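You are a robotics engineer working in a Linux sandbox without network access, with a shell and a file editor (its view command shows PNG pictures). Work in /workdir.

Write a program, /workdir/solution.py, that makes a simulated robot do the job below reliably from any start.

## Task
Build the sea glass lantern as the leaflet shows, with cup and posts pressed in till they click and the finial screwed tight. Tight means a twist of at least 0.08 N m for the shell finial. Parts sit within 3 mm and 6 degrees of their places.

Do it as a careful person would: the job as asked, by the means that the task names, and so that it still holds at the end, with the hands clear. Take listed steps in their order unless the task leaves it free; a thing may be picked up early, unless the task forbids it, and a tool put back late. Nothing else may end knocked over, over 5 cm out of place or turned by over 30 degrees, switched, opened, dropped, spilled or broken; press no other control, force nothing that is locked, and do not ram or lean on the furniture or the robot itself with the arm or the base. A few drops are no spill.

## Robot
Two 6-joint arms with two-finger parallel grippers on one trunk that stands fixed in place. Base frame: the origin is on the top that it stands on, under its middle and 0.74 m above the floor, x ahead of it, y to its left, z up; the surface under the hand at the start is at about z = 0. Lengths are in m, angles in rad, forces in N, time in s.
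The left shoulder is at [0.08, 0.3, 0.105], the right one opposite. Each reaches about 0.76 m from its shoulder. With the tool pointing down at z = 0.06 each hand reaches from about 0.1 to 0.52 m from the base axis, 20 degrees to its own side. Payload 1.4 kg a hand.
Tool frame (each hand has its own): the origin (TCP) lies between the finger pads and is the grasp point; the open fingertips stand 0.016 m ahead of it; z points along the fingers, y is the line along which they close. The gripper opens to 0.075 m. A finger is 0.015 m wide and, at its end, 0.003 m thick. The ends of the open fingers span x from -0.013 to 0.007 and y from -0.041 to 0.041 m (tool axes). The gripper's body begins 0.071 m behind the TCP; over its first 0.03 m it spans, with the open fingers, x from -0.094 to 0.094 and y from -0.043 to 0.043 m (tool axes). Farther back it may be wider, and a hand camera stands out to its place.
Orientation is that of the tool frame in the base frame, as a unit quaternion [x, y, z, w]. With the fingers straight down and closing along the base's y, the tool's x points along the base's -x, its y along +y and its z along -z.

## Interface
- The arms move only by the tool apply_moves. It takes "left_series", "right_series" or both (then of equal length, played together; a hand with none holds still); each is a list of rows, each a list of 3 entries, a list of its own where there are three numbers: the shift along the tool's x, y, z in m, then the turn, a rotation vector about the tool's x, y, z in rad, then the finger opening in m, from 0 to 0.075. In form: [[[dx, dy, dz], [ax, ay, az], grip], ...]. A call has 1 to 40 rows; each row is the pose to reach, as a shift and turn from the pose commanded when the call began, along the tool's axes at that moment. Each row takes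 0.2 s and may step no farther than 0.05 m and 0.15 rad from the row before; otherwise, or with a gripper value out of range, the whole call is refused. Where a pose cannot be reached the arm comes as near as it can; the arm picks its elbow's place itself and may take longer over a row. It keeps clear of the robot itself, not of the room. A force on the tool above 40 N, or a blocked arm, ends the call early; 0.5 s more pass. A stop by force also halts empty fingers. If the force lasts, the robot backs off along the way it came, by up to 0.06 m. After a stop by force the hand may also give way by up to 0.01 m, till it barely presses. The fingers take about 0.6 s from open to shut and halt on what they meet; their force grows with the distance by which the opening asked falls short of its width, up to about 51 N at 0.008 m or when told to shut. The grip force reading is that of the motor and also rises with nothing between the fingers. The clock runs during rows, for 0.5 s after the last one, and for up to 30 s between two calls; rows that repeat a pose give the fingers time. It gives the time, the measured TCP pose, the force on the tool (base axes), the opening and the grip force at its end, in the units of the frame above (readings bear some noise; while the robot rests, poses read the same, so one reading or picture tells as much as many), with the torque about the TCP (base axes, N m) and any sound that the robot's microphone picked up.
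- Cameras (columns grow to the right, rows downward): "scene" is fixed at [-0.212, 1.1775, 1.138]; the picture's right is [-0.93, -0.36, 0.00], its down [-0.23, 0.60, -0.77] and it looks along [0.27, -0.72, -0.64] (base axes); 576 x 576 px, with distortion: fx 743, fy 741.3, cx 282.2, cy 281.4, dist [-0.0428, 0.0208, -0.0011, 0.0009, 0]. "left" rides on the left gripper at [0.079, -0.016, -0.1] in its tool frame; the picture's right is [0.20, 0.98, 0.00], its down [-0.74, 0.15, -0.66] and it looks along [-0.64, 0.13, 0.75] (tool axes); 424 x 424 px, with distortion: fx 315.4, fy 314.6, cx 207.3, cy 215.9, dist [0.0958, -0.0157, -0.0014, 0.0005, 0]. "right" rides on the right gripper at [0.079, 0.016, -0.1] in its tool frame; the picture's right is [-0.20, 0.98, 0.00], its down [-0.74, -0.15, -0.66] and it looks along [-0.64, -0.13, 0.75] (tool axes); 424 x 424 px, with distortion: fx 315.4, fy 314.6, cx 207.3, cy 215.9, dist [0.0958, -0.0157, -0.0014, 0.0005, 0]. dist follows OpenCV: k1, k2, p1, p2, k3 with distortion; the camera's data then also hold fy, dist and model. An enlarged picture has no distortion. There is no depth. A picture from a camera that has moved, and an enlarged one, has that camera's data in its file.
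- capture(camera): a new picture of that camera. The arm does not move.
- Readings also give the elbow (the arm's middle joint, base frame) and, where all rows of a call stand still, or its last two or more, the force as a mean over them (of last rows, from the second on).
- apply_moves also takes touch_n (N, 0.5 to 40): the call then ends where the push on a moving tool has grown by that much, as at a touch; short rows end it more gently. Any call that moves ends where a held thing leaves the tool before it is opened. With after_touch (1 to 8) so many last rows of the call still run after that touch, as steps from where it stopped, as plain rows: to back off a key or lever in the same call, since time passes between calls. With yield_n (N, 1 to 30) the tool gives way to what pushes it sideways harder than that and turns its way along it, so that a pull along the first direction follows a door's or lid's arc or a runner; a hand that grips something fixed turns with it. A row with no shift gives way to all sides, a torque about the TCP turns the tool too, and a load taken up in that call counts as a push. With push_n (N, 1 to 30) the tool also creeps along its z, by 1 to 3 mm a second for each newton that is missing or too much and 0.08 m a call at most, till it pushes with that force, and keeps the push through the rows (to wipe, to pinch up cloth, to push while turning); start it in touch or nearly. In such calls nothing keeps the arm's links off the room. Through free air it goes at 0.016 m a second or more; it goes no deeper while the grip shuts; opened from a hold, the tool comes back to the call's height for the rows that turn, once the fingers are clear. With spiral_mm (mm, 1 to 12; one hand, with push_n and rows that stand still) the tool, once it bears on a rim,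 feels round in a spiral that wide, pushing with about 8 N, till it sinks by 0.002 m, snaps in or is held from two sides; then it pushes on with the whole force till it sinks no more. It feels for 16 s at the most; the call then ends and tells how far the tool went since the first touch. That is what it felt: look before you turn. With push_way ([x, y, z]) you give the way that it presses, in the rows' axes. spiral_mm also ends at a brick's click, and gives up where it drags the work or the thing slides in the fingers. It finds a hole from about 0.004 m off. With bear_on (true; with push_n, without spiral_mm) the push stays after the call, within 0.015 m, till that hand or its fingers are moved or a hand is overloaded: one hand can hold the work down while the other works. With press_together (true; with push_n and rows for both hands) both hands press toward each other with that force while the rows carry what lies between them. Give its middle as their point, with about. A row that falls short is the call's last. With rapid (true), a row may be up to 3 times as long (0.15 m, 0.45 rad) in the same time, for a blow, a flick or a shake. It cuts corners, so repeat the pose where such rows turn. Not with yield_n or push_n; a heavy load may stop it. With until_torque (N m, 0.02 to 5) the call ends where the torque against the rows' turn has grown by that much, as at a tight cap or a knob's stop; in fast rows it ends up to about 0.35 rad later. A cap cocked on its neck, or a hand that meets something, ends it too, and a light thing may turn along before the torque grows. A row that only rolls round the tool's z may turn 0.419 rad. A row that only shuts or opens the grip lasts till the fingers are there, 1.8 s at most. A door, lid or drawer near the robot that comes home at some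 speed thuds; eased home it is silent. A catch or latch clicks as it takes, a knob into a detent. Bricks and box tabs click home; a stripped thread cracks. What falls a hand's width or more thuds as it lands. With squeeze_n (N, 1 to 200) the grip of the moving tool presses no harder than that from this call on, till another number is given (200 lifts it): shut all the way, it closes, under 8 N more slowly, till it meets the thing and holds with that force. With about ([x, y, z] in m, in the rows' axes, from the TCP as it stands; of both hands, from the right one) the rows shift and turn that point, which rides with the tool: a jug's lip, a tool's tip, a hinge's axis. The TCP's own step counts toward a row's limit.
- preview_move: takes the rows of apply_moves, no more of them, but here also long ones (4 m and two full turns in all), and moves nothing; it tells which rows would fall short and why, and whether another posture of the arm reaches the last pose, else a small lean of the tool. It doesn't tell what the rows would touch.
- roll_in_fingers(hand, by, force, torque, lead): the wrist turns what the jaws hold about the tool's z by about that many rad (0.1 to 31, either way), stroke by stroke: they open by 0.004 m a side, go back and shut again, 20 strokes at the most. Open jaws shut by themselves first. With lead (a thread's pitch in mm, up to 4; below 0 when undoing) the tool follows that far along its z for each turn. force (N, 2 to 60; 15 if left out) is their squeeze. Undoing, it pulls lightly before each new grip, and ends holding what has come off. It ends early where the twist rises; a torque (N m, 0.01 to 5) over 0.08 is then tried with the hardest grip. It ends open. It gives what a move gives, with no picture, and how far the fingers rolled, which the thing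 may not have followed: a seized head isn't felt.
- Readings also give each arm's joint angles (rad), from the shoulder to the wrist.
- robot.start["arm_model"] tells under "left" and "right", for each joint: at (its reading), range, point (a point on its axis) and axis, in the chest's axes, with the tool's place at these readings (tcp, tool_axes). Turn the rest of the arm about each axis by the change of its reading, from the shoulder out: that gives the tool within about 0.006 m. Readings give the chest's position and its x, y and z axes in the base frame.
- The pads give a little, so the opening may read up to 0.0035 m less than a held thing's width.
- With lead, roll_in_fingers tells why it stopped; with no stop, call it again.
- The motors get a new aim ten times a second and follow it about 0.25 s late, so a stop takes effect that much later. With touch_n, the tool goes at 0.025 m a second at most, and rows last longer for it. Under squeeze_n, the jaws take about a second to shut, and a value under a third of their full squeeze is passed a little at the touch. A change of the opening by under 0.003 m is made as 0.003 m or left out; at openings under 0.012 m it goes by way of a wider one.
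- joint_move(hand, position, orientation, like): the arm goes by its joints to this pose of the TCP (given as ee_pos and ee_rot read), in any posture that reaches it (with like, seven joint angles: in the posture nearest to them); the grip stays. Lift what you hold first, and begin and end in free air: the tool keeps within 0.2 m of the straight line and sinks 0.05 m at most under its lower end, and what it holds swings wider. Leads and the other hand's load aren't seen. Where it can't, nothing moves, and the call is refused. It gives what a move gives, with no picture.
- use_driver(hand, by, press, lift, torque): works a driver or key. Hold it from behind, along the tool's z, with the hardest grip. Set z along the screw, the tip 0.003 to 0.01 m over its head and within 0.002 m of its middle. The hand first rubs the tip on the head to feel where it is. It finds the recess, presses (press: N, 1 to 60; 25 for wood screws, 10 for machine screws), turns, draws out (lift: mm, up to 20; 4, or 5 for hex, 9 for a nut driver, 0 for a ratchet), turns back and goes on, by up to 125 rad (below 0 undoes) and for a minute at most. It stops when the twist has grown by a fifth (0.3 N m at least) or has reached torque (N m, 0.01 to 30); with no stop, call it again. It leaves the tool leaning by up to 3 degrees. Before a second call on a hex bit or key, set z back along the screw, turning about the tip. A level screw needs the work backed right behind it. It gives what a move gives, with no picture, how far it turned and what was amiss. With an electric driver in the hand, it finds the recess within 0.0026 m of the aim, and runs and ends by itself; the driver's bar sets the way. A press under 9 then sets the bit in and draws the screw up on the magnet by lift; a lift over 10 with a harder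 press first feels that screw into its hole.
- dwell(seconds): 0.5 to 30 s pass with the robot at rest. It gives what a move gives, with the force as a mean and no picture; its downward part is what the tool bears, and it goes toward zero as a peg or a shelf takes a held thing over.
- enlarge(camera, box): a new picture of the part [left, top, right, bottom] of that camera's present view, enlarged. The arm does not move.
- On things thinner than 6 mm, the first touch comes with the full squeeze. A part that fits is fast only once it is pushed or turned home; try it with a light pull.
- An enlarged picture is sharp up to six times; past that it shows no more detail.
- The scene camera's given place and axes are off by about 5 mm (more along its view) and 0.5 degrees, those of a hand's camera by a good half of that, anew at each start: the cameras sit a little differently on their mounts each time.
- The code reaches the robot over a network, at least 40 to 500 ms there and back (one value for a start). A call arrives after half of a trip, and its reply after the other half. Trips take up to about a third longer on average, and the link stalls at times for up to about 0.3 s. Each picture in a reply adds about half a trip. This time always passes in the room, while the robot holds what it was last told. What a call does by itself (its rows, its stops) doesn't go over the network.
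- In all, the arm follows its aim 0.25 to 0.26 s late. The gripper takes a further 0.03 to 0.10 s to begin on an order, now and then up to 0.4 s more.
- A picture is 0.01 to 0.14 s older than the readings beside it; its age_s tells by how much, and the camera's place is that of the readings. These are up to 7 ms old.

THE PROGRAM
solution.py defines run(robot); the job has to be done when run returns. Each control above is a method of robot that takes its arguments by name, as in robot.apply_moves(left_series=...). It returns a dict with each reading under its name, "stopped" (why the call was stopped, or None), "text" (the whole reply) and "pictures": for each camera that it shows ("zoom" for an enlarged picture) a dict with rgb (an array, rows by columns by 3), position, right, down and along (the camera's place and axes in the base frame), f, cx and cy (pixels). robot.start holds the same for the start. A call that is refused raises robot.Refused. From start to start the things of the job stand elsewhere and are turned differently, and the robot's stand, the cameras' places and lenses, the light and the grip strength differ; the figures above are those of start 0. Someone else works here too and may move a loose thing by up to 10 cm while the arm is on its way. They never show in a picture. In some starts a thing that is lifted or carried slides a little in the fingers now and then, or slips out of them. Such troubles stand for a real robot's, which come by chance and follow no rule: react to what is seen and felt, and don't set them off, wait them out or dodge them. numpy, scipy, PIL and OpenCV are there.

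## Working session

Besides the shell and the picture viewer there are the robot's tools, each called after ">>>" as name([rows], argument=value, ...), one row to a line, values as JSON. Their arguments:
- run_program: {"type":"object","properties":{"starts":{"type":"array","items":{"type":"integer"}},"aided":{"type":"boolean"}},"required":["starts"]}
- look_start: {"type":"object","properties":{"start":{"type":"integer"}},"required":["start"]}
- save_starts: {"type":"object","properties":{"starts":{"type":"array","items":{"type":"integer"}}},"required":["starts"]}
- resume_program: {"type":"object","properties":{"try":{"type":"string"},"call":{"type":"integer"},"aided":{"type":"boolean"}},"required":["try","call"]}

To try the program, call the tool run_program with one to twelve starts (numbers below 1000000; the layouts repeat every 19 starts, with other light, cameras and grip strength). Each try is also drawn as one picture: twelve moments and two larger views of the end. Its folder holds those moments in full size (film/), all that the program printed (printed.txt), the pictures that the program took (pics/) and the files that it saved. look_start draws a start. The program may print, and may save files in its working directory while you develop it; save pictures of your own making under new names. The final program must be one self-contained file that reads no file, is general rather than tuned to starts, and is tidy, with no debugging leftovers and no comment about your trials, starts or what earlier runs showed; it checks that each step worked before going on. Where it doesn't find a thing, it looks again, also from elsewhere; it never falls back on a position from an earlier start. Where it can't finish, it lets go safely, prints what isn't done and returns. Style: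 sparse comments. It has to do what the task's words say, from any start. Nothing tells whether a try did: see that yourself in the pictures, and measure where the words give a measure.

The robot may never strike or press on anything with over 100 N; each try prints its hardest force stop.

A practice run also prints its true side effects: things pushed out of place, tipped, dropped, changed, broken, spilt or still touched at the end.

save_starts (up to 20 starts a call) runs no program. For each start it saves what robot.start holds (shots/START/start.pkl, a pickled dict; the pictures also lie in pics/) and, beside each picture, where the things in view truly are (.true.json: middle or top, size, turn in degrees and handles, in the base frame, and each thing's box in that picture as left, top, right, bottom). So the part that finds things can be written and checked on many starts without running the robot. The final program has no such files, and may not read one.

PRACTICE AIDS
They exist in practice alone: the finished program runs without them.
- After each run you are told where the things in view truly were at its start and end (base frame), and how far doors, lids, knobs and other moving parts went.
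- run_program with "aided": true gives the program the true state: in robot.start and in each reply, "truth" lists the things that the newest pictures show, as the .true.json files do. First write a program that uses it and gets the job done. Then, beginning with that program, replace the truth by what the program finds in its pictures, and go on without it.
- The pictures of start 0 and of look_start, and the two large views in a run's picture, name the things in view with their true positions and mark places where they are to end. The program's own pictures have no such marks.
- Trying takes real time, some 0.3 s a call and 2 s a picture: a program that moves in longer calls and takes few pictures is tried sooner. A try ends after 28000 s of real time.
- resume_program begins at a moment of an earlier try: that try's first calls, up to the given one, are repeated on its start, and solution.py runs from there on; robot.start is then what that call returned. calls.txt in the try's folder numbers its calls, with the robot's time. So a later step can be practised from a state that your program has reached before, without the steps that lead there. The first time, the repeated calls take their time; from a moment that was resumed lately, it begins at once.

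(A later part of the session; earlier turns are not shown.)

```bash
cd /workdir && cat src/e_plan.py src/f_rig.py
```

```text
# ---------------------------------------------------------------- keeping clear

FAR = 0.05
JOINT_COST = np.array([1.5, 1.5, 1.2, 0.8, 0.7, 0.5])


class Failed(Exception):
    """A step could not be done."""


class NoWay(Failed):
    """An arm cannot get where it should."""


class Astray(Failed):
    """A thing is not where it was thought to be."""

    def __init__(self, body):
        super().__init__(f'the {body} was not where it should be')
        self.body = body


def other(hand):
    return HANDS[hand == 'left']


def home(hand):
    return AS_READ[hand].solve(pose(FOOT[hand] + (0.2, 0, 0.27), down_tool(0, 0.75)))


def line(A, B, count):
    step = difference(B, A)
    return np.array([nudged(A, step * share) for share in np.linspace(0, 1, count)])


def joint_line(a, b, gap=0.05):
    return np.linspace(a, b, int(np.abs((b - a) * JOINT_COST).max() / gap) + 2)


class Room:
    """All that one hand, with what it holds, has to keep clear of."""

    def __init__(self, world, hand, gap=None, skip=(), balls=None):
        self.arm, self.wall = world.arm(hand), world.wall
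        self.gap = world.gap[hand] if gap is None else gap
        # What has not been found yet may be anywhere.
        self.floor = max([-0.003] + [world.height(body) for body in world.missing() + world.unchecked() if body.kind != 'leaflet'])
        self.front = FRONT_WALL if world.all('leaflet')[0].anchor is not None else FRONT_WALL - 0.23
        held = [body for body in world.children(hand) if body not in skip]
        self.load = np.vstack([np.zeros((0, 3))] + [apply(world.local(body), body.shape.skin[:120]) for body in held])
        self.things = [(body.shape, inverse(world.pose(body))) for body in world.things()
                       if body not in skip and body.parent != hand]
        balls = world.balls(other(hand)) if balls is None else balls
        self.balls = np.vstack([POLE, np.reshape(balls, (-1, 4)) + (0, 0, 0, 0.012)] + [np.r_[FOOT[h] + 0.03 * UP, 0.06] for h in HANDS])
        self.tree = cKDTree(self.balls[:, :3])

    def clearance(self, q):
        """For each posture, the least distance to anything, up to FAR."""
        q = np.reshape(q, (-1, 6))
        points, radii = arm_balls(self.arm, q, self.gap)
        upper_arm = points[:, :UPPER_ARM_BALLS]
        points = np.concatenate([points[:, UPPER_ARM_BALLS - 2:], apply(self.arm.forward(q), self.load)], 1)
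        radii = np.r_[(radii + np.clip(0.25 * (radii - 0.012), 0, 0.008))[UPPER_ARM_BALLS - 2:], np.zeros(len(self.load))]
        gaps = np.minimum(np.minimum(points[..., 2] - self.floor, self.front - points[..., 0]), points[..., 1] - self.wall)
        for shape, back in self.things:
            near = np.linalg.norm(points - apply(inverse(back), shape.middle), axis=-1) < shape.radius + radii + FAR
            if near.any():
                gaps[near] = np.minimum(gaps[near], shape.distance(apply(back, points[near])))
        distances, nearest = self.tree.query(points, 4, distance_upper_bound=0.15)
        gaps = np.minimum(gaps, (distances - np.r_[self.balls[:, 3], 0][nearest]).min(-1)) - radii
        hand_part = slice(HAND_BALLS - UPPER_ARM_BALLS + 2, None)
        own = np.linalg.norm(points[:, hand_part, None] - upper_arm[:, None, :-1], axis=-1).min(-1) - 0.045 - radii[hand_part]
        return np.minimum(np.minimum(gaps.min(1), own.min(1)), FAR)

    def path(self, start, goal, margin=0.02):
        """Corners of a free way through joint space."""
        ends = np.minimum(self.clearance([start, goal]) - 0.003, margin)

        def free(a, b):
            qs = joint_line(a, b)
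            need = np.full(len(qs), margin)
            for end, least in zip((start, goal), ends):
                need = np.minimum(need, least + 0.06 * np.abs((qs - end) * JOINT_COST).max(1))
            return all((self.clearance(qs[k::3]) >= need[k::3]).all() for k in range(min(3, len(qs))))

        random = np.random.default_rng(1)
        nodes, verdicts = np.array([start, goal]), {}
        for scatter in (0, 0.001, 0.15, 0.3, 0.5, 0.8):
            if scatter:
                extra = start + (goal - start) * random.choice([0, 0.5, 1], (60, 1)) + random.normal(0, scatter, (60, 6)) / JOINT_COST
                extra[:, 1] -= scatter * random.uniform(0, 2, 60)
                if scatter < 0.1:
                    extra = np.array([start + (goal - start) * share - (0, rise, 0, 0, 0, 0) for share in (0, 0.5, 1) for rise in (0.1, 0.2, 0.35, 0.6)])
                extra = np.clip(extra, self.arm.low + 0.1, self.arm.high - 0.1)
                extra = extra[self.arm.reach(self.arm.forward(extra))[1] > 0]
                nodes = np.vstack([nodes, extra[self.clearance(extra) > margin + 0.005][:25]])
            costs = np.linalg.norm((nodes[:, None] - nodes) * JOINT_COST, axis=2) + 0.15
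            for _ in range(40):
                for (i, j), verdict in verdicts.items():
                    costs[i, j] = costs[j, i] = costs[i, j] if verdict else 0
                before = dijkstra(costs, indices=1, return_predecessors=True)[1]
                if before[0] < 0:
                    break
                way = [0]
                while way[-1] != 1:
                    way.append(before[way[-1]])
                for step in zip(way, way[1:]):
                    if step not in verdicts:
                        verdicts[step] = free(*nodes[list(step)])
                    if not verdicts[step]:
                        break
                else:
                    return nodes[way]
        if margin > 0.012:
            return self.path(start, goal, 0.012)
        raise NoWay(f'the {self.arm.hand} arm found no free way')


# ---------------------------------------------------------------- where to look from

def looking_along(direction, roll):
    z = unit(direction)
    x = unit(np.cross((0.01, 1.0, 0.02), z))
    return np.stack([x, np.cross(z, x), z], -1) @ axis_turn(2, roll)


def vantages(world, hand, target, distances, heights, random, count=4000):
    """Postures and camera places from which the target shows in the part of the picture that the fingers leave free."""
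    azimuth, height = random.uniform(-math.pi, math.pi, count), random.uniform(*heights, count) * DEGREE
    away = np.c_[np.cos(azimuth) * np.cos(height), np.sin(azimuth) * np.cos(height), np.sin(height)]
    ray = np.c_[random.uniform(-0.2, 0.2, count), random.uniform(-0.42, -0.25, count), np.ones(count)]
    R = looking_along(-away, random.uniform(-math.pi, math.pi, count)) @ np.swapaxes(looking_along(ray, 0.0), 1, 2)
    eyes = target + away * random.uniform(*distances, (count, 1))
    q, room = world.arm(hand).reach(pose(eyes, R) @ inverse(world.local(world.cameras[hand])))
    return q[room > 0.06], eyes[room > 0.06]


# ---------------------------------------------------------------- grasps

STANDOFF = 0.065
Grasp = collections.namedtuple('Grasp', 'hand tool opening goal postures')


def pinch(heading, tilt, point, tips=None):
    """A tool pose at a point; with tips, at the height where the fingers' lowest corner lies at that level."""
    z = point[2] if tips is None else tips + 0.016 * math.cos(tilt) + 0.007 * abs(math.sin(tilt))
    return pose((point[0], point[1], z), down_tool(heading, tilt))


def crosswise(height, depths, headings, cost=0.0):
    """Grasps across a thing's axis from these sides, with the fingertips that far past it."""
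    return [(pinch(h, t, (0, 0, height)) @ flat_pose(0, 0, depth - 0.016, flip), cost + 0.5 * abs(t - 1.0) + 60 * (depths[0] - depth))
            for h in headings for t in np.arange(20, 161, 5) * DEGREE for depth in depths for flip in (0, math.pi)]


def grasps_of(kind):
    """Tool poses in the thing's frame, each with what it costs."""
    sides, around = np.arange(4) * math.pi / 2, np.arange(24) * math.pi / 12
    tilts = np.arange(0, 46, 5) * DEGREE
    if kind == 'post':
        return ([(pinch(h, t, (0, 0, z)), t + 8 * abs(z - 0.097)) for h in sides for t in tilts for z in (0.097, 0.085)]
                + crosswise(0.095, (0.006, 0.003), sides, 2.0))
    if kind == 'pane':
        return [(pinch(h, t, (0.03 * max(t - 0.45, 0) * math.cos(h), 0, z)), 0.5 * t + 8 * abs(z - 0.08)) for h in sides[::2]
                for t in tilts + 0.1 for z in (0.087, 0.08, 0.073) if t < 0.7 + 20 * (z - 0.073)]
    if kind == 'frame':
        return [(flat_pose(0, 0, 0, side) @ pinch(h, t, (0, 0.0501), 0.001), t) for side in sides for h in sides[::2] for t in tilts]
    if kind == 'base':
        return [(flat_pose(0, 0, 0, side) @ pinch(h, 0, (x - 0.003 * math.cos(h), 0.0643), 0.019), 0) for side in sides for h in sides[::2] for x in (-PITCH, PITCH)]
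    if kind == 'roof':
        return [(pinch(h, t, (-0.01 * math.sin(t) * math.cos(h), -0.01 * math.sin(t) * math.sin(h)), 0.032), t) for h in sides for t in tilts]
    if kind == 'finial':
        return crosswise(0.017, (0.008, 0.004), around)
    tips = {'cup': 0.005, 'candle': 0.019}[kind]
    upright = [(pinch(h, t, (-0.007 * math.sin(t) * math.cos(h), -0.007 * math.sin(t) * math.sin(h)), tips), t) for h in around for t in tilts]
    return upright + (crosswise(0.035, (0.011,), around, 2.0) if kind == 'candle' else [])


# Width between the fingers, opening on the way, squeeze, the lift that frees it, and the height over its seat where it enters.
Handling = collections.namedtuple('Handling', 'width opening squeeze lift entry')
HANDLING = {'base': Handling(0.0115, 0.026, 200, 0.0, 0.0), 'cup': Handling(0.047, 0.072, 40, 0.03, 0.007),
            'candle': Handling(0.04, 0.068, 18, 0.03, 0.013), 'post': Handling(0.02, 0.036, 200, 0.032, 0.014),
            'pane': Handling(0.003, 0.02, 200, 0.03, 0.11), 'frame': Handling(0.022, 0.042, 200, 0.03, 0.01),
            'roof': Handling(0.034, 0.058, 200, 0.03, 0.008), 'finial': Handling(0.028, 0.042, 25, 0.03, 0.008)}
GRASPS = {kind: [np.array(column) for column in zip(*grasps_of(kind))] for kind in HANDLING}
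HOVER = 0.018


def backed_off(T, by=STANDOFF):
    return T @ pose((0, 0, -by))


def variants(shape, T):
    """The poses in which a shape looks the same as in T."""
    return T[..., None, :, :] @ pose(R=axis_turn(2, np.arange(0, 2 * math.pi - 0.01, shape.period or math.pi / 12)))


def stations(T, rise):
    """Tool poses at a grasp or release: backed off, there, and lifted."""
    return np.stack([backed_off(T), T, shifted(T, rise * UP)], -3)


def comfort(q, room):
    """The cost of postures: near limits, or with a wrist that is turned far."""
    wrist = 0.2 * q[..., 1, 4] ** 4 + 0.05 * q[..., 1, 5] ** 2
    stretch = 0.4 * np.maximum(q[..., 1, 1] - 0.6, 0)
    return np.where(room.min(-1) > 0, 3 * np.maximum(0.12 - room.min(-1), 0) + wrist + stretch, np.inf)


def rated(arm, tools, handling, rise):
    """Postures for the stations of tool poses, and their cost; it has no end where the hand would meet the table."""
    corners = np.array([(0.0, handling.opening / 2, 0.016), (-0.094, 0.043, -0.06), (0.1, 0.02, -0.09)])
    above = apply(tools, np.vstack([corners, corners * (1, -1, 1)]))[..., 2].min(-1) > 0.001
    # High up, the wrist turns freely only with the camera under the hand.
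    above &= (tools[..., 2, 0] < 0.1) | (tools[..., 2, 3] < 0.1)
    q, cost = np.zeros(above.shape + (3, 6)), np.full(above.shape, np.inf)
    q[above], room = arm.reach(stations(tools[above], rise))
    cost[above] = comfort(q[above], room)
    return q, cost


def ease(world, kind, start, goals):
    """For each row of goals, the least cost of taking a thing from start to one of them, judged by reach alone."""
    handling, (tools, costs) = HANDLING[kind], GRASPS[kind]
    least = np.full(goals.shape[:-3], np.inf)
    for arm in map(world.arm, HANDS):
        cost = costs + rated(arm, start @ tools, handling, handling.lift)[1]
        good = np.argsort(cost)[:min(32, np.isfinite(cost).sum())]
        if len(good):
            cost = cost[good] + rated(arm, goals[..., None, :, :] @ tools[good], handling, handling.entry + HOVER)[1]
            least = np.minimum(least, cost.min((-1, -2)))
    return least


def plan_grasp(world, body, goals, start=None, hover=None, spare=0.0):
    """The best way to take the body from where it is and to leave it at one of the goals, or None."""
    handling, held = HANDLING[body.kind], body.parent in HANDS and start is None
    start = world.pose(body) if start is None else start
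    tools, costs = (inverse(world.local(body))[None], 0) if held else GRASPS[body.kind]
    options, found = [], {}
    for hand in [body.parent] if held else HANDS:
        picks, cost = rated(world.arm(hand), start @ tools, handling, handling.lift)
        cost = np.zeros(1) if held else costs + cost
        for tried in body.grasps:
            cost += 0.3 * (hand == tried.hand) * (np.linalg.norm(tools[:, :3, :3] - tried.tool[:3, :3], axis=(1, 2)) < 0.5)
        good = np.flatnonzero(np.isfinite(cost))
        places, more = rated(world.arm(hand), goals @ tools[good, None], handling, handling.entry + HOVER if hover is None else hover)
        cost = cost[good, None] + more
        options += [(cost[i, j], hand, good[i], j, picks[good[i]], places[i, j]) for i, j in np.argwhere(np.isfinite(cost))]
    rooms = {hand: Room(world, hand, handling.opening, [body], ()) for hand in HANDS}

    def tightness(key, hand, q, spare=0.0):
        if key not in found:
            clear = rooms[hand].clearance(np.vstack([np.linspace(q[0], q[1], 4), q[2]])).min() - spare
            found[key] = np.inf if clear < (0.0015 if body.kind != 'base' else -0.009) else 60 * max(0.006 - clear, 0)
        return found[key]

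    best, best_cost = None, np.inf
    for cost, hand, i, j, pick, place in sorted(options, key=lambda option: option[0]):
        if cost >= best_cost or len(found) > 600:
            break
        cost += 0 if held else tightness((hand, i), hand, pick)
        cost += tightness((hand, i, j), hand, place, spare) if cost < best_cost else 0
        if cost < best_cost:
            best, best_cost = Grasp(hand, tools[i], handling.opening, j, place if held else pick), cost
    return best


# ---------------------------------------------------------------- driving the robot

OPEN = 0.075
STIFFNESS = np.array([80.0, 80.0, 80.0, 10.0, 10.0, 10.0])
FRICTION_LAG = np.array([0.0045, 0.007, 0.008, 0.0065, 0.0065, 0.0055])


class Rig:
    """Moves the arms in true joint angles and keeps the world up to date."""

    def __init__(self, robot):
        self.robot, self.world, self.reply = robot, World(robot.start), robot.start
        self.aim = dict(self.world.q)
        self.grip = {hand: OPEN for hand in HANDS}
        self.bias = {hand: np.zeros(6) for hand in HANDS}
        self.lenses = {camera: Picture(camera, data) for camera, data in robot.start['pictures'].items()}
        self.clicked, self.adrift = False, {hand: False for hand in HANDS}

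    def send(self, hand, aims, grips=None, **options):
        """Command these joint readings, a row each. Gives why the call was stopped, or None."""
        arm, grips = AS_READ[hand], [self.grip[hand]] * len(aims) if grips is None else grips
        rows, last = [], self.aim[hand]
        for aim, grip in zip(aims, grips):
            step = difference(arm.forward(aim), arm.forward(last))
            parts = int(max(np.linalg.norm(step[:3]) / 0.042, np.linalg.norm(step[3:]) / 0.13)) + 1
            rows += [(part, grip) for part in np.linspace(last, aim, parts + 1)[1:]]
            last = aim
        for first in range(0, len(rows), 40):
            chunk = rows[first:first + 40]
            steps = inverse(arm.forward(self.aim[hand])) @ arm.forward([aim for aim, _ in chunk])
            series = [[T[:3, 3].tolist(), turn_vector(T[:3, :3]).tolist(), float(grip)] for T, (_, grip) in zip(steps, chunk)]
            self.reply = self.robot.apply_moves(**{hand + '_series': series}, **options)
            cut = self.reply['stopped'] or ('out of reach' if 'out of reach' in self.reply['text'] else None)
            q = joint_reading(self.reply, hand)
            way = [aim - chunk[-1][0] + q for aim, _ in chunk] if len(chunk) > 6 and not cut else ()
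            self.world.note_joints(hand, q, way)
            self.world.gap = {h: self.reply[h + '_finger_gap'] for h in HANDS}
            self.aim[hand], self.grip[hand] = q if cut else chunk[-1][0], chunk[-1][1]
            self.clicked |= 'click' in self.reply['text'] or 'snap' in self.reply['text']
            self.adrift[hand] = self.adrift[hand] or cut == 'out of reach'
            trace_call(self, hand, cut, options)  # DEBUG
            for body in self.world.children(hand):
                if self.grip[hand] == 0 and not self.holds(hand, body):
                    raise Astray(body)
            if cut:
                return cut
        return None

    def holds(self, hand, body):
        width = HANDLING[body.kind].width
        return max(width - 0.006, 0.0008) < self.world.gap[hand] < width + 0.006 and 'left the tool' not in (self.reply.get('stopped') or '')

    def follow(self, hand, path, pace=1.0, **options):
        """Go smoothly along true joint angles, leading each joint by the lag that its friction causes."""
        path = np.asarray(path) - self.world.joint_errors(hand, path)
        path = np.vstack([self.world.q[hand]] + [joint_line(a, b)[1:] for a, b in zip([self.world.q[hand], *path], path)])
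        tools = AS_READ[hand].forward(path)
        turns = np.linalg.norm(np.diff(tools[:, :3, :3], axis=0), axis=(1, 2)) / math.sqrt(2)
        lengths = np.max([np.linalg.norm(np.diff(tools[:, :3, 3], axis=0), axis=1) / 0.04, turns / 0.12,
                          np.abs(np.diff(path, axis=0)).max(1) / 0.15], 0) / pace
        reached = np.r_[0, np.cumsum(lengths + 1e-9)]
        speeds = np.arange(1, int(reached[-1]) + 4)
        speeds = np.minimum(np.minimum(speeds, speeds[::-1]), 3.0)
        rows = np.array([np.interp(np.cumsum(speeds) / speeds.sum() * reached[-1], reached, joint) for joint in path.T]).T
        lead, aims = self.aim[hand] - self.world.q[hand] - self.bias[hand], []
        for before, row in zip([path[0], *rows], rows):
            lead = np.clip(lead + 4 * (row - before), -FRICTION_LAG, FRICTION_LAG)
            aims.append(row + lead * (1 + PLAY / FRICTION_LAG) + self.bias[hand])
        cut = self.send(hand, aims + aims[-1:], **options)
        if not cut and reached[-1] * pace > 3:
            self.bias[hand] += 0.25 * np.clip(self.aim[hand] - self.world.q[hand] - lead - self.bias[hand], -0.008, 0.008)
        return cut

    def travel(self, hand, q, pace=1.0, skip=()):
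        """Go to a posture by a free way."""
        path = Room(self.world, hand, skip=skip).path(self.world.joints(hand), q)
        cut = self.follow(hand, path[1:], pace)
        if self.adrift[hand] and not cut:
            self.anchor(hand)
        return cut

    def anchor(self, hand):
        """After a row fell short the commanded pose is unknown; a move by the joints sets it again."""
        T, angles = AS_READ[hand].forward(self.aim[hand]), self.reply[hand + '_joint angles']
        try:
            self.reply = self.robot.joint_move(hand=hand, position=T[:3, 3].tolist(), like=angles,
                                               orientation=Rotation.from_matrix(T[:3, :3]).as_quat().tolist())
        except self.robot.Refused:
            return
        self.adrift[hand] = False
        self.world.note_joints(hand, joint_reading(self.reply, hand))
        note('   anchored', (self.aim[hand] - self.world.q[hand]) * 1000)  # DEBUG

    def slide(self, hand, T, pace=0.4, **options):
        """Move the tool in a straight line."""
        here = self.world.pose(hand)
        step = difference(T, here)
        count = int(max(np.linalg.norm(step[:3]) / 0.01, np.linalg.norm(step[3:]) / 0.05)) + 2
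        return self.follow(hand, self.world.arm(hand).solve(line(here, T, count)[1:]), pace, **options)

    def creep(self, hand, T):
        """A short move by the readings. A joint that goes on the same way keeps the lead that it has."""
        world = self.world
        miss = world.arm(hand).solve(T) - world.joints(hand)
        way = np.sign(miss)
        lead = np.clip((self.aim[hand] - world.q[hand] - self.bias[hand]) * way, FRICTION_LAG, 3 * FRICTION_LAG)
        aim = world.q[hand] + miss + way * (lead + PLAY) + world.play[hand] + self.bias[hand]
        aim = np.where(np.abs(miss) > 0.0012, aim, self.aim[hand])
        return self.send(hand, [(aim + self.aim[hand]) / 2, aim, aim])

    def nudge(self, hand, T, centre=(0, 0, 0), within=0.0006, tries=3):
        """Correct small misses of the tool pose; they count at the centre, given in the tool's frame."""
        for _ in range(tries):
            if np.linalg.norm((apply(T, centre) - apply(self.world.pose(hand), centre)) * (1, 1, 0.3)) > within:
                self.creep(hand, T)

    def lean(self, hand, rest, point, start, end):
        """From the aim rest, push straight down at a point with a force that goes from start to end."""
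        give = -self.world.arm(hand).jacobian(self.world.joints(hand), point)[2] / STIFFNESS
        forces = np.r_[np.linspace(start, end, int(abs(end - start) / 4) + 2)[1:], end]
        return self.send(hand, rest + give * forces[:, None])

    def set_grip(self, hand, opening, **options):
        self.send(hand, [self.aim[hand]] * 2, [opening] * 2, **options)
        return self.world.gap[hand]

    def picture(self, camera, points=None, margin=0.01):
        """A new picture: the whole view, or an enlargement that just holds the points."""
        lens, data = self.lenses[camera], None
        if points is not None:
            eye = self.world.pose(self.world.cameras[camera])
            pixels = np.clip(lens.pixels(eye, points), 0, lens.size - 1)
            pad = margin * lens.f / np.linalg.norm(np.mean(points, 0) - eye[:3, 3])
            half = max(np.ptp(pixels, axis=0).max() / 2 + pad, lens.size[0] / 12)
            if half < 0.42 * lens.size[0]:
                middle = np.clip((pixels.min(0) + pixels.max(0)) / 2, half, lens.size - half)
                data = self.robot.enlarge(camera=camera, box=np.r_[middle - half, middle + half].tolist())['pictures']['zoom']
        if data is None:
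            data = self.robot.capture(camera=camera)['pictures'][camera]
        picture = Picture(camera, data)
        trace_picture(self, picture, data)  # DEBUG
        return picture
```

```bash
cd /workdir && cat src/h_work.py src/h_zfind.py
```

```text
# ---------------------------------------------------------------- handling things

BUMPED = spread(0.008, 0, 0, 5)
SLIDING = np.array([0.0015, 0.0002, 0.0015, 0.005, 0.04, 0.005])
SET_DOWN = spread(0.003, 0.0003, 0.3, 3)


class Worker:
    """Looks at things, takes them and sets them down."""

    def __init__(self, robot):
        self.rig = Rig(robot)
        self.world, self.random = self.rig.world, np.random.default_rng(0)

    def known(self, kind):
        return [body for body in self.world.things() if body.kind == kind]

    def corners(self, bodies):
        return np.vstack([apply(self.world.pose(body), body.shape.corners) for body in bodies])

    def see(self, picture, bodies):
        """Fit a group of bodies to a picture. It may have been shifted a little on the table or in the fingers."""
        world, root = self.world, bodies[0]
        seen = observe(world, picture, bodies)
        if seen is not None:  # DEBUG
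            note('   see', picture.number, picture.camera, '%s %.2f n%d s%.0f' % world.last, 'OK' if seen else 'NO')  # DEBUG
        if seen is False and root.root is root:
            P = world.P.copy()
            if root.parent in HANDS:
                world.doubt(root, 4 * SLIDING, np.eye(4))
            else:
                world.doubt(root, BUMPED, flat_pose(*world.pose(root)[:3, 3]))
            seen = bool(observe(world, picture, bodies, 0.8, 90))
            world.P = world.P if seen else P
            note('   again', '%s %.2f n%d s%.0f' % world.last, seen)  # DEBUG
        return seen

    def look(self, camera, *groups, points=None, margin=0.012):
        """Take a picture of groups of bodies and fit each group in turn."""
        points = self.corners(sum(groups, [])) if points is None else points
        picture = self.rig.picture(camera, points, margin)
        seen = [self.see(picture, group) for group in groups]
        sketch(self.world, picture, text=str(seen))  # DEBUG
        return seen

    def in_view(self, camera, points, but=()):
        eye, lens = self.world.pose(self.world.cameras[camera]), self.rig.lenses[camera]
        ahead = apply(inverse(eye), points)[:, 2] > 0.05
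        return ahead & lens.shows(lens.pixels(eye, points), 10) & ~self.world.hidden(points, camera, eye[:3, 3], but)

    def park(self, hand):
        if np.abs(self.world.joints(hand) - home(hand)).max() > 0.1:
            self.rig.travel(hand, home(hand))

    def swept(self, hand, postures):
        """Balls that fill the arm in all these postures."""
        balls, radii = arm_balls(self.world.arm(hand), np.asarray(postures), OPEN)
        balls = np.c_[balls.reshape(-1, 3), np.tile(radii, len(balls))]
        return balls[balls[:, 3] > 0.005]

    def make_way(self, hand, postures):
        """Send the other arm home if it is near these postures."""
        room = Room(self.world, other(hand), skip=self.world.things(), balls=self.swept(hand, postures))
        if room.clearance(self.world.joints(other(hand)))[0] < 0.015:
            self.park(other(hand))

    def go(self, hand, q, later=()):
        self.make_way(hand, [q, *later])
        try:
            cut = self.rig.travel(hand, q)
        except NoWay:
            self.park(other(hand))
            cut = self.rig.travel(hand, q)
        if cut:
            raise Failed(f'the {hand} arm was stopped on its way')

    def watch(self, hand, points, cost, distances=(0.2, 0.36), heights=(15, 70), balls=None, but=()):
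        """Bring a camera to a place that shows the points well; cost rates postures and places."""
        world = self.world
        q, eyes = vantages(world, hand, np.mean(points, 0), distances, heights, self.random)
        costs = cost(q, eyes) + 0.1 * np.linalg.norm((q - world.joints(hand)) * JOINT_COST, axis=1)
        order = np.argsort(costs)[:200]
        order = order[Room(world, hand, balls=balls).clearance(q[order]) > 0.025][:30] if len(order) else order
        hidden = [world.hidden(points, hand, eyes[k], but, [other(hand)]).mean() for k in order]
        for k in order[np.argsort(costs[order] + 3 * np.array(hidden))][:3]:
            try:
                return not self.rig.travel(hand, q[k])
            except NoWay:
                continue
        return False

    def take(self, body, grasp):
        """Go to the body, look again, grip it and lift it."""
        world, rig, hand, handling = self.world, self.rig, grasp.hand, HANDLING[body.kind]
        note('take', body, hand, 'tilt %.0f' % (tilt_of(world.pose(body) @ grasp.tool @ pose(R=DOWN)) / DEGREE), grasp.postures[1])  # DEBUG
        body.grasps.append(grasp)
        rig.grip[hand] = grasp.opening
        self.go(hand, grasp.postures[0], grasp.postures)
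        if not self.look(hand, world.family(body.root), points=self.corners([body]), margin=0.03)[0]:
            raise Astray(body)
        stopped = rig.slide(hand, backed_off(world.pose(body) @ grasp.tool, 0.03))
        seen = self.look(hand, world.family(body.root), points=self.corners([body]), margin=0.02)[0]
        if stopped or seen is False or rig.slide(hand, world.pose(body) @ grasp.tool, 0.3):
            self.withdraw(hand, grasp.opening)
            raise Astray(body)
        rig.nudge(hand, world.pose(body) @ grasp.tool, within=0.0009, tries=2)
        miss = difference(inverse(grasp.tool) @ inverse(world.pose(body)) @ world.pose(hand), np.eye(4))
        if np.linalg.norm(miss[:3]) < 0.007:
            rig.set_grip(hand, 0.0, squeeze_n=handling.squeeze)
        note('   miss', miss * 1000, 'gap %.1f' % (world.gap[hand] * 1000), rig.reply[hand + '_grasp_force'])  # DEBUG
        if not rig.holds(hand, body):
            self.withdraw(hand, grasp.opening)
            raise Astray(body)
        local = inverse(grasp.tool @ nudged(np.eye(4), miss * (1, 0, 1, 0, 1, 0)))
        world.put(body, local, np.array([0.0012, 0.0005, 0.0012, 0.012, 0.03, 0.012]), hand, np.eye(4))
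        if handling.lift:
            self.lift(hand, handling.lift)

    def slide_in_reach(self, hand, T, pace=0.4):
        """Move the tool straight toward a pose, as far as the arm reaches."""
        way = line(self.world.pose(hand), T, 8)
        reached = np.cumprod(self.world.arm(hand).reach(way[1:])[1] > 0.01 - LIMIT_ROOM).sum()
        self.rig.slide(hand, way[reached], pace)

    def lift(self, hand, by):
        self.slide_in_reach(hand, shifted(self.world.pose(hand), by * UP), 0.25)

    def withdraw(self, hand, opening):
        self.rig.set_grip(hand, opening)
        self.slide_in_reach(hand, backed_off(self.world.pose(hand)))

    def release(self, body, parent, local, sigmas):
        hand = body.parent
        self.world.put(body, local, sigmas, parent, flat_pose(*local[:3, 3]))
        body.checked = True
        self.withdraw(hand, HANDLING[body.kind].opening)

    def vacant(self, spots, room, but=None, foot=0.05):
        world = self.world
        gaps = [thing.shape.distance(apply(inverse(world.pose(thing)), spots)) for thing in world.things() if thing is not but]
        gaps += [np.linalg.norm(spots - place, axis=1) - foot for place in (*FOOT.values(), POLE[0, :3])]
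        return (np.min(gaps, 0) > room) & world.on_table(spots) & (spots[:, 1] > world.wall)

    def free_spots(self, body):
        """Places on the table with room for the body, the nearest first."""
        world, here = self.world, self.world.pose(body)[:3, 3] * (1, 1, 0)
        spots = np.vstack([apply(world.pose(body), body.shape.middle) * (1, 1, 0),
                           list(itertools.product(np.arange(0.14, 0.46, 0.04), np.arange(-0.38, 0.39, 0.04), [0]))])
        spots = spots[self.vacant(spots + 0.01 * UP, body.shape.radius + 0.02, body, foot=0.12)]
        chosen = []
        for spot in spots[np.argsort(np.linalg.norm(spots - here, axis=1))]:
            if all(np.linalg.norm(spot - taken) > 0.11 for taken in chosen):
                chosen.append(spot)
        return chosen[:6]

    def set_down(self, body, rest):
        """Put a held body on the table."""
        world, rig, hand = self.world, self.rig, body.parent
        tool = rest @ inverse(world.local(body))
        self.go(hand, world.arm(hand).solve(shifted(tool, 0.03 * UP)))
        world.doubt(body, SLIDING, np.eye(4))
        self.look(hand, [body])
        tool = rest @ inverse(world.local(body))
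        rig.slide(hand, shifted(tool, 0.003 * UP), 0.25)
        rig.creep(hand, shifted(tool, -0.002 * UP))
        self.release(body, None, rest, SET_DOWN)
        if not self.look(hand, [body], margin=0.03)[0]:
            raise Astray(body)

    def relay(self, body, goals):
        """Lay the body down anew, in a pose from which it can be taken to one of the goals."""
        world = self.world
        rests = np.array([flat_pose(*spot, yaw) @ rest for spot in self.free_spots(body) for rest in rests_of(body.kind)
                          for yaw in np.arange(8) * math.pi / 4]).reshape(-1, 4, 4)
        first = ease(world, body.kind, world.pose(body), variants(body.shape, rests))
        costs = np.array([cost + ease(world, body.kind, rest, goals) if cost < np.inf else cost for cost, rest in zip(first, rests)])
        costs += np.linalg.norm(rests[:, :2, 3] - world.pose(body)[:2, 3], axis=1)
        for k in np.argsort(costs)[:min(12, np.isfinite(costs).sum())]:
            options = variants(body.shape, rests[k])
            grasp = plan_grasp(world, body, goals, start=rests[k]) and plan_grasp(world, body, options)
            if grasp:
                note('relay', body, rests[k][:3, 3], rests[k][:3, 2])  # DEBUG
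                if body.parent not in HANDS:
                    self.take(body, grasp)
                return self.set_down(body, options[grasp.goal])
        raise Failed(f'no arm can take the {body} to its place')


# ---------------------------------------------------------------- finding things

LANDMARKS = ('base', 'roof', 'frame', 'pane block', 'post block')
SPOTS = np.array(list(itertools.product(np.arange(0.02, 0.66, 0.04), np.arange(-0.54, 0.45, 0.04), [0.02])))


class Finder(Worker):
    """Searches the table with all cameras."""

    def shown(self, camera, family):
        return self.in_view(camera, np.vstack([apply(self.world.pose(body), body.shape.skin) for body in family]), family).mean()

    def recognise(self, camera, body, spot, wood):
        """Take a close picture of a spot, and keep the body there if its edges and colours show."""
        world, patch = self.world, PATCHES[body.kind]
        state = world.x.copy(), world.P.copy()
        picture = self.rig.picture(camera, spot[None], body.shape.radius + patch.reach)
        score = match(world, picture, body, spot)
        family = world.family(body)
        world.last = ('', 0, 0, 0)  # DEBUG
        seen = observe(world, picture, family, 0.8, 70, each=0.55)
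        tint = tints_of(world, picture, family)
        shown = len(tint) / sum(len(member.shape.skin) for member in family)
        share = likeness(tint - wood, patch.colours).mean() if len(tint) else 0
        good = seen and shown > (0.5 if body.kind == 'leaflet' else 0.35) and share > 0.25
        note('   candidate', picture.number, camera, body.kind.replace(' ', '_'), '%.3f %.3f' % tuple(apply(world.pose(body), body.shape.middle)[:2]), 'match %.2f' % score, '%.2f n %d s %.0f' % world.last[1:], 'colour %.2f shown %.2f' % (share, shown), good)  # DEBUG
        sketch(world, picture, family, '%s %s' % (body.kind, good))  # DEBUG
        if not good:
            world.x, world.P = state
            world.forget(body)
        body.checked = bool(good) and body.kind == 'leaflet'
        return good

    def check(self, picture, body):
        """Fit a thing on the table to a picture, or to a closer one. Forget it if it is not there."""
        world, camera, family = self.world, picture.camera, self.world.family(body)
        seen = observe(world, picture, family, 0.8, 110, each=0.55) if body.kind in LANDMARKS else None
        if seen is not None:  # DEBUG
            note('   see', picture.number, picture.camera, '%s %.2f n%d s%.0f' % world.last, 'OK' if seen else 'NO')  # DEBUG
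        clear = self.shown(camera, family) > 0.72
        if clear and (seen is False or (seen is None and camera != 'scene' and not body.checked)):
            picture = self.rig.picture(camera, self.corners(family), 0.03)
            seen = observe(world, picture, family, 0.72, 40, each=0.5)
            note('   closer', picture.number, picture.camera, '%s %.2f n%d s%.0f' % world.last, 'OK' if seen else 'NO')  # DEBUG
            sketch(world, picture, family, str(seen))  # DEBUG
            if seen is False:
                note('   forget', body)  # DEBUG
                world.forget(body)
        if seen:
            body.checked |= clear and camera != 'scene'
            for pane in world.children(body):
                pane.blueness += (tints_of(world, picture, [pane])[:, 1] - WOOD[1] - 0.15).sum()

    def search(self, camera):
        """Take a picture, check the known things in it and look for all that is missing."""
        world, picture = self.world, self.rig.picture(camera)
        for body in world.things():
            if body.parent is None:
                self.check(picture, body)
        edge = table_edge(world, picture)
        note('   edge', picture.number, camera, edge)  # DEBUG
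        world.wall = edge or world.wall
        scan = Scan(world, picture) if world.missing() else None
        for body in world.missing():
            if any(self.recognise(camera, body, spot, scan.wood) for spot in scan.patches(body.kind, 2)):
                scan.blank_known()
        sketch(world, picture)  # DEBUG

    def calibrate(self, hand, views):
        """Look at the large things from widely different postures, which shows the arm's errors."""
        world, visited = self.world, [self.world.joints(hand)]
        for k in range(views):
            near = sorted((body for body in world.things() if body.kind in LANDMARKS),
                          key=lambda body: (body.kind != 'base', body.kind in RACKS, np.linalg.norm(world.pose(body)[:3, 3] - FOOT[hand])))
            if not near:
                break
            body = near[k % 3 == 2 and len(near) > 1]

            def sameness(q, eyes):
                return 2 * np.linalg.norm(eyes - world.pose(body)[:3, 3], axis=1) - np.linalg.norm(q[:, None] - visited, axis=2).min(1)

            if self.watch(hand, self.corners([body]), sameness, (0.22, 0.42), (30, 85), but=[body]):
                visited.append(world.joints(hand))
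                before = world.pose(hand)  # DEBUG
                self.search(hand)
                note('calibrate', hand, difference(world.pose(hand), before) * 1000)  # DEBUG
        self.park(hand)

    def explore(self, done, around=None):
        """Look at doubtful things, and over the table from the given point outward, till done says so."""
        world = self.world
        distances = np.linalg.norm(SPOTS - ((0.3, -0.1, 0) if around is None else around), axis=1)
        worth = 1 / (1 + (distances / (0.4 if around is None else 0.1)) ** 2)
        close = np.linalg.norm(SPOTS[:, None] - SPOTS, axis=2) < 0.1
        self.search('scene')
        for count in range(30):
            if done():
                return
            if world.unchecked() and (count % 3 < 2 or not world.missing()):
                family = world.family(self.random.choice(world.unchecked()))
                points = self.corners(family)
            else:
                spots = close[np.argmax(close @ (worth * self.vacant(SPOTS, 0.02)))]
                family, points = (), SPOTS[spots]
                worth[spots] *= 0.4
            middle = points.mean(0)
            nearer = HANDS[int(middle[1] < self.random.normal(0, 0.1))]
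            for hand in (nearer, other(nearer)):
                self.park(other(hand))
                if self.watch(hand, points, lambda q, eyes: 0.5 - 0.5 * unit(eyes - middle)[:, 2], (0.3, 0.5), (35, 90), but=family):
                    note('explore', hand, middle, [str(body) for body in world.missing()], [str(body) for body in world.unchecked()])  # DEBUG
                    self.search(hand)
                    worth[self.in_view(hand, SPOTS)] *= 0.6
                    break
        if world.missing():
            raise Failed('not found: ' + ', '.join(map(str, world.missing())))
        for body in world.unchecked():
            body.checked = True

    def survey(self):
        world, rig = self.world, self.rig
        for hand in HANDS:
            rig.slide(hand, shifted(world.pose(hand), (-0.04, 0, 0.035)))
            rig.follow(hand, [home(hand)])
        self.explore(lambda: any(body.kind in LANDMARKS for body in world.things()))
        for hand in HANDS:
            self.calibrate(hand, 6)
        self.explore(lambda: not world.missing() + world.unchecked())
```

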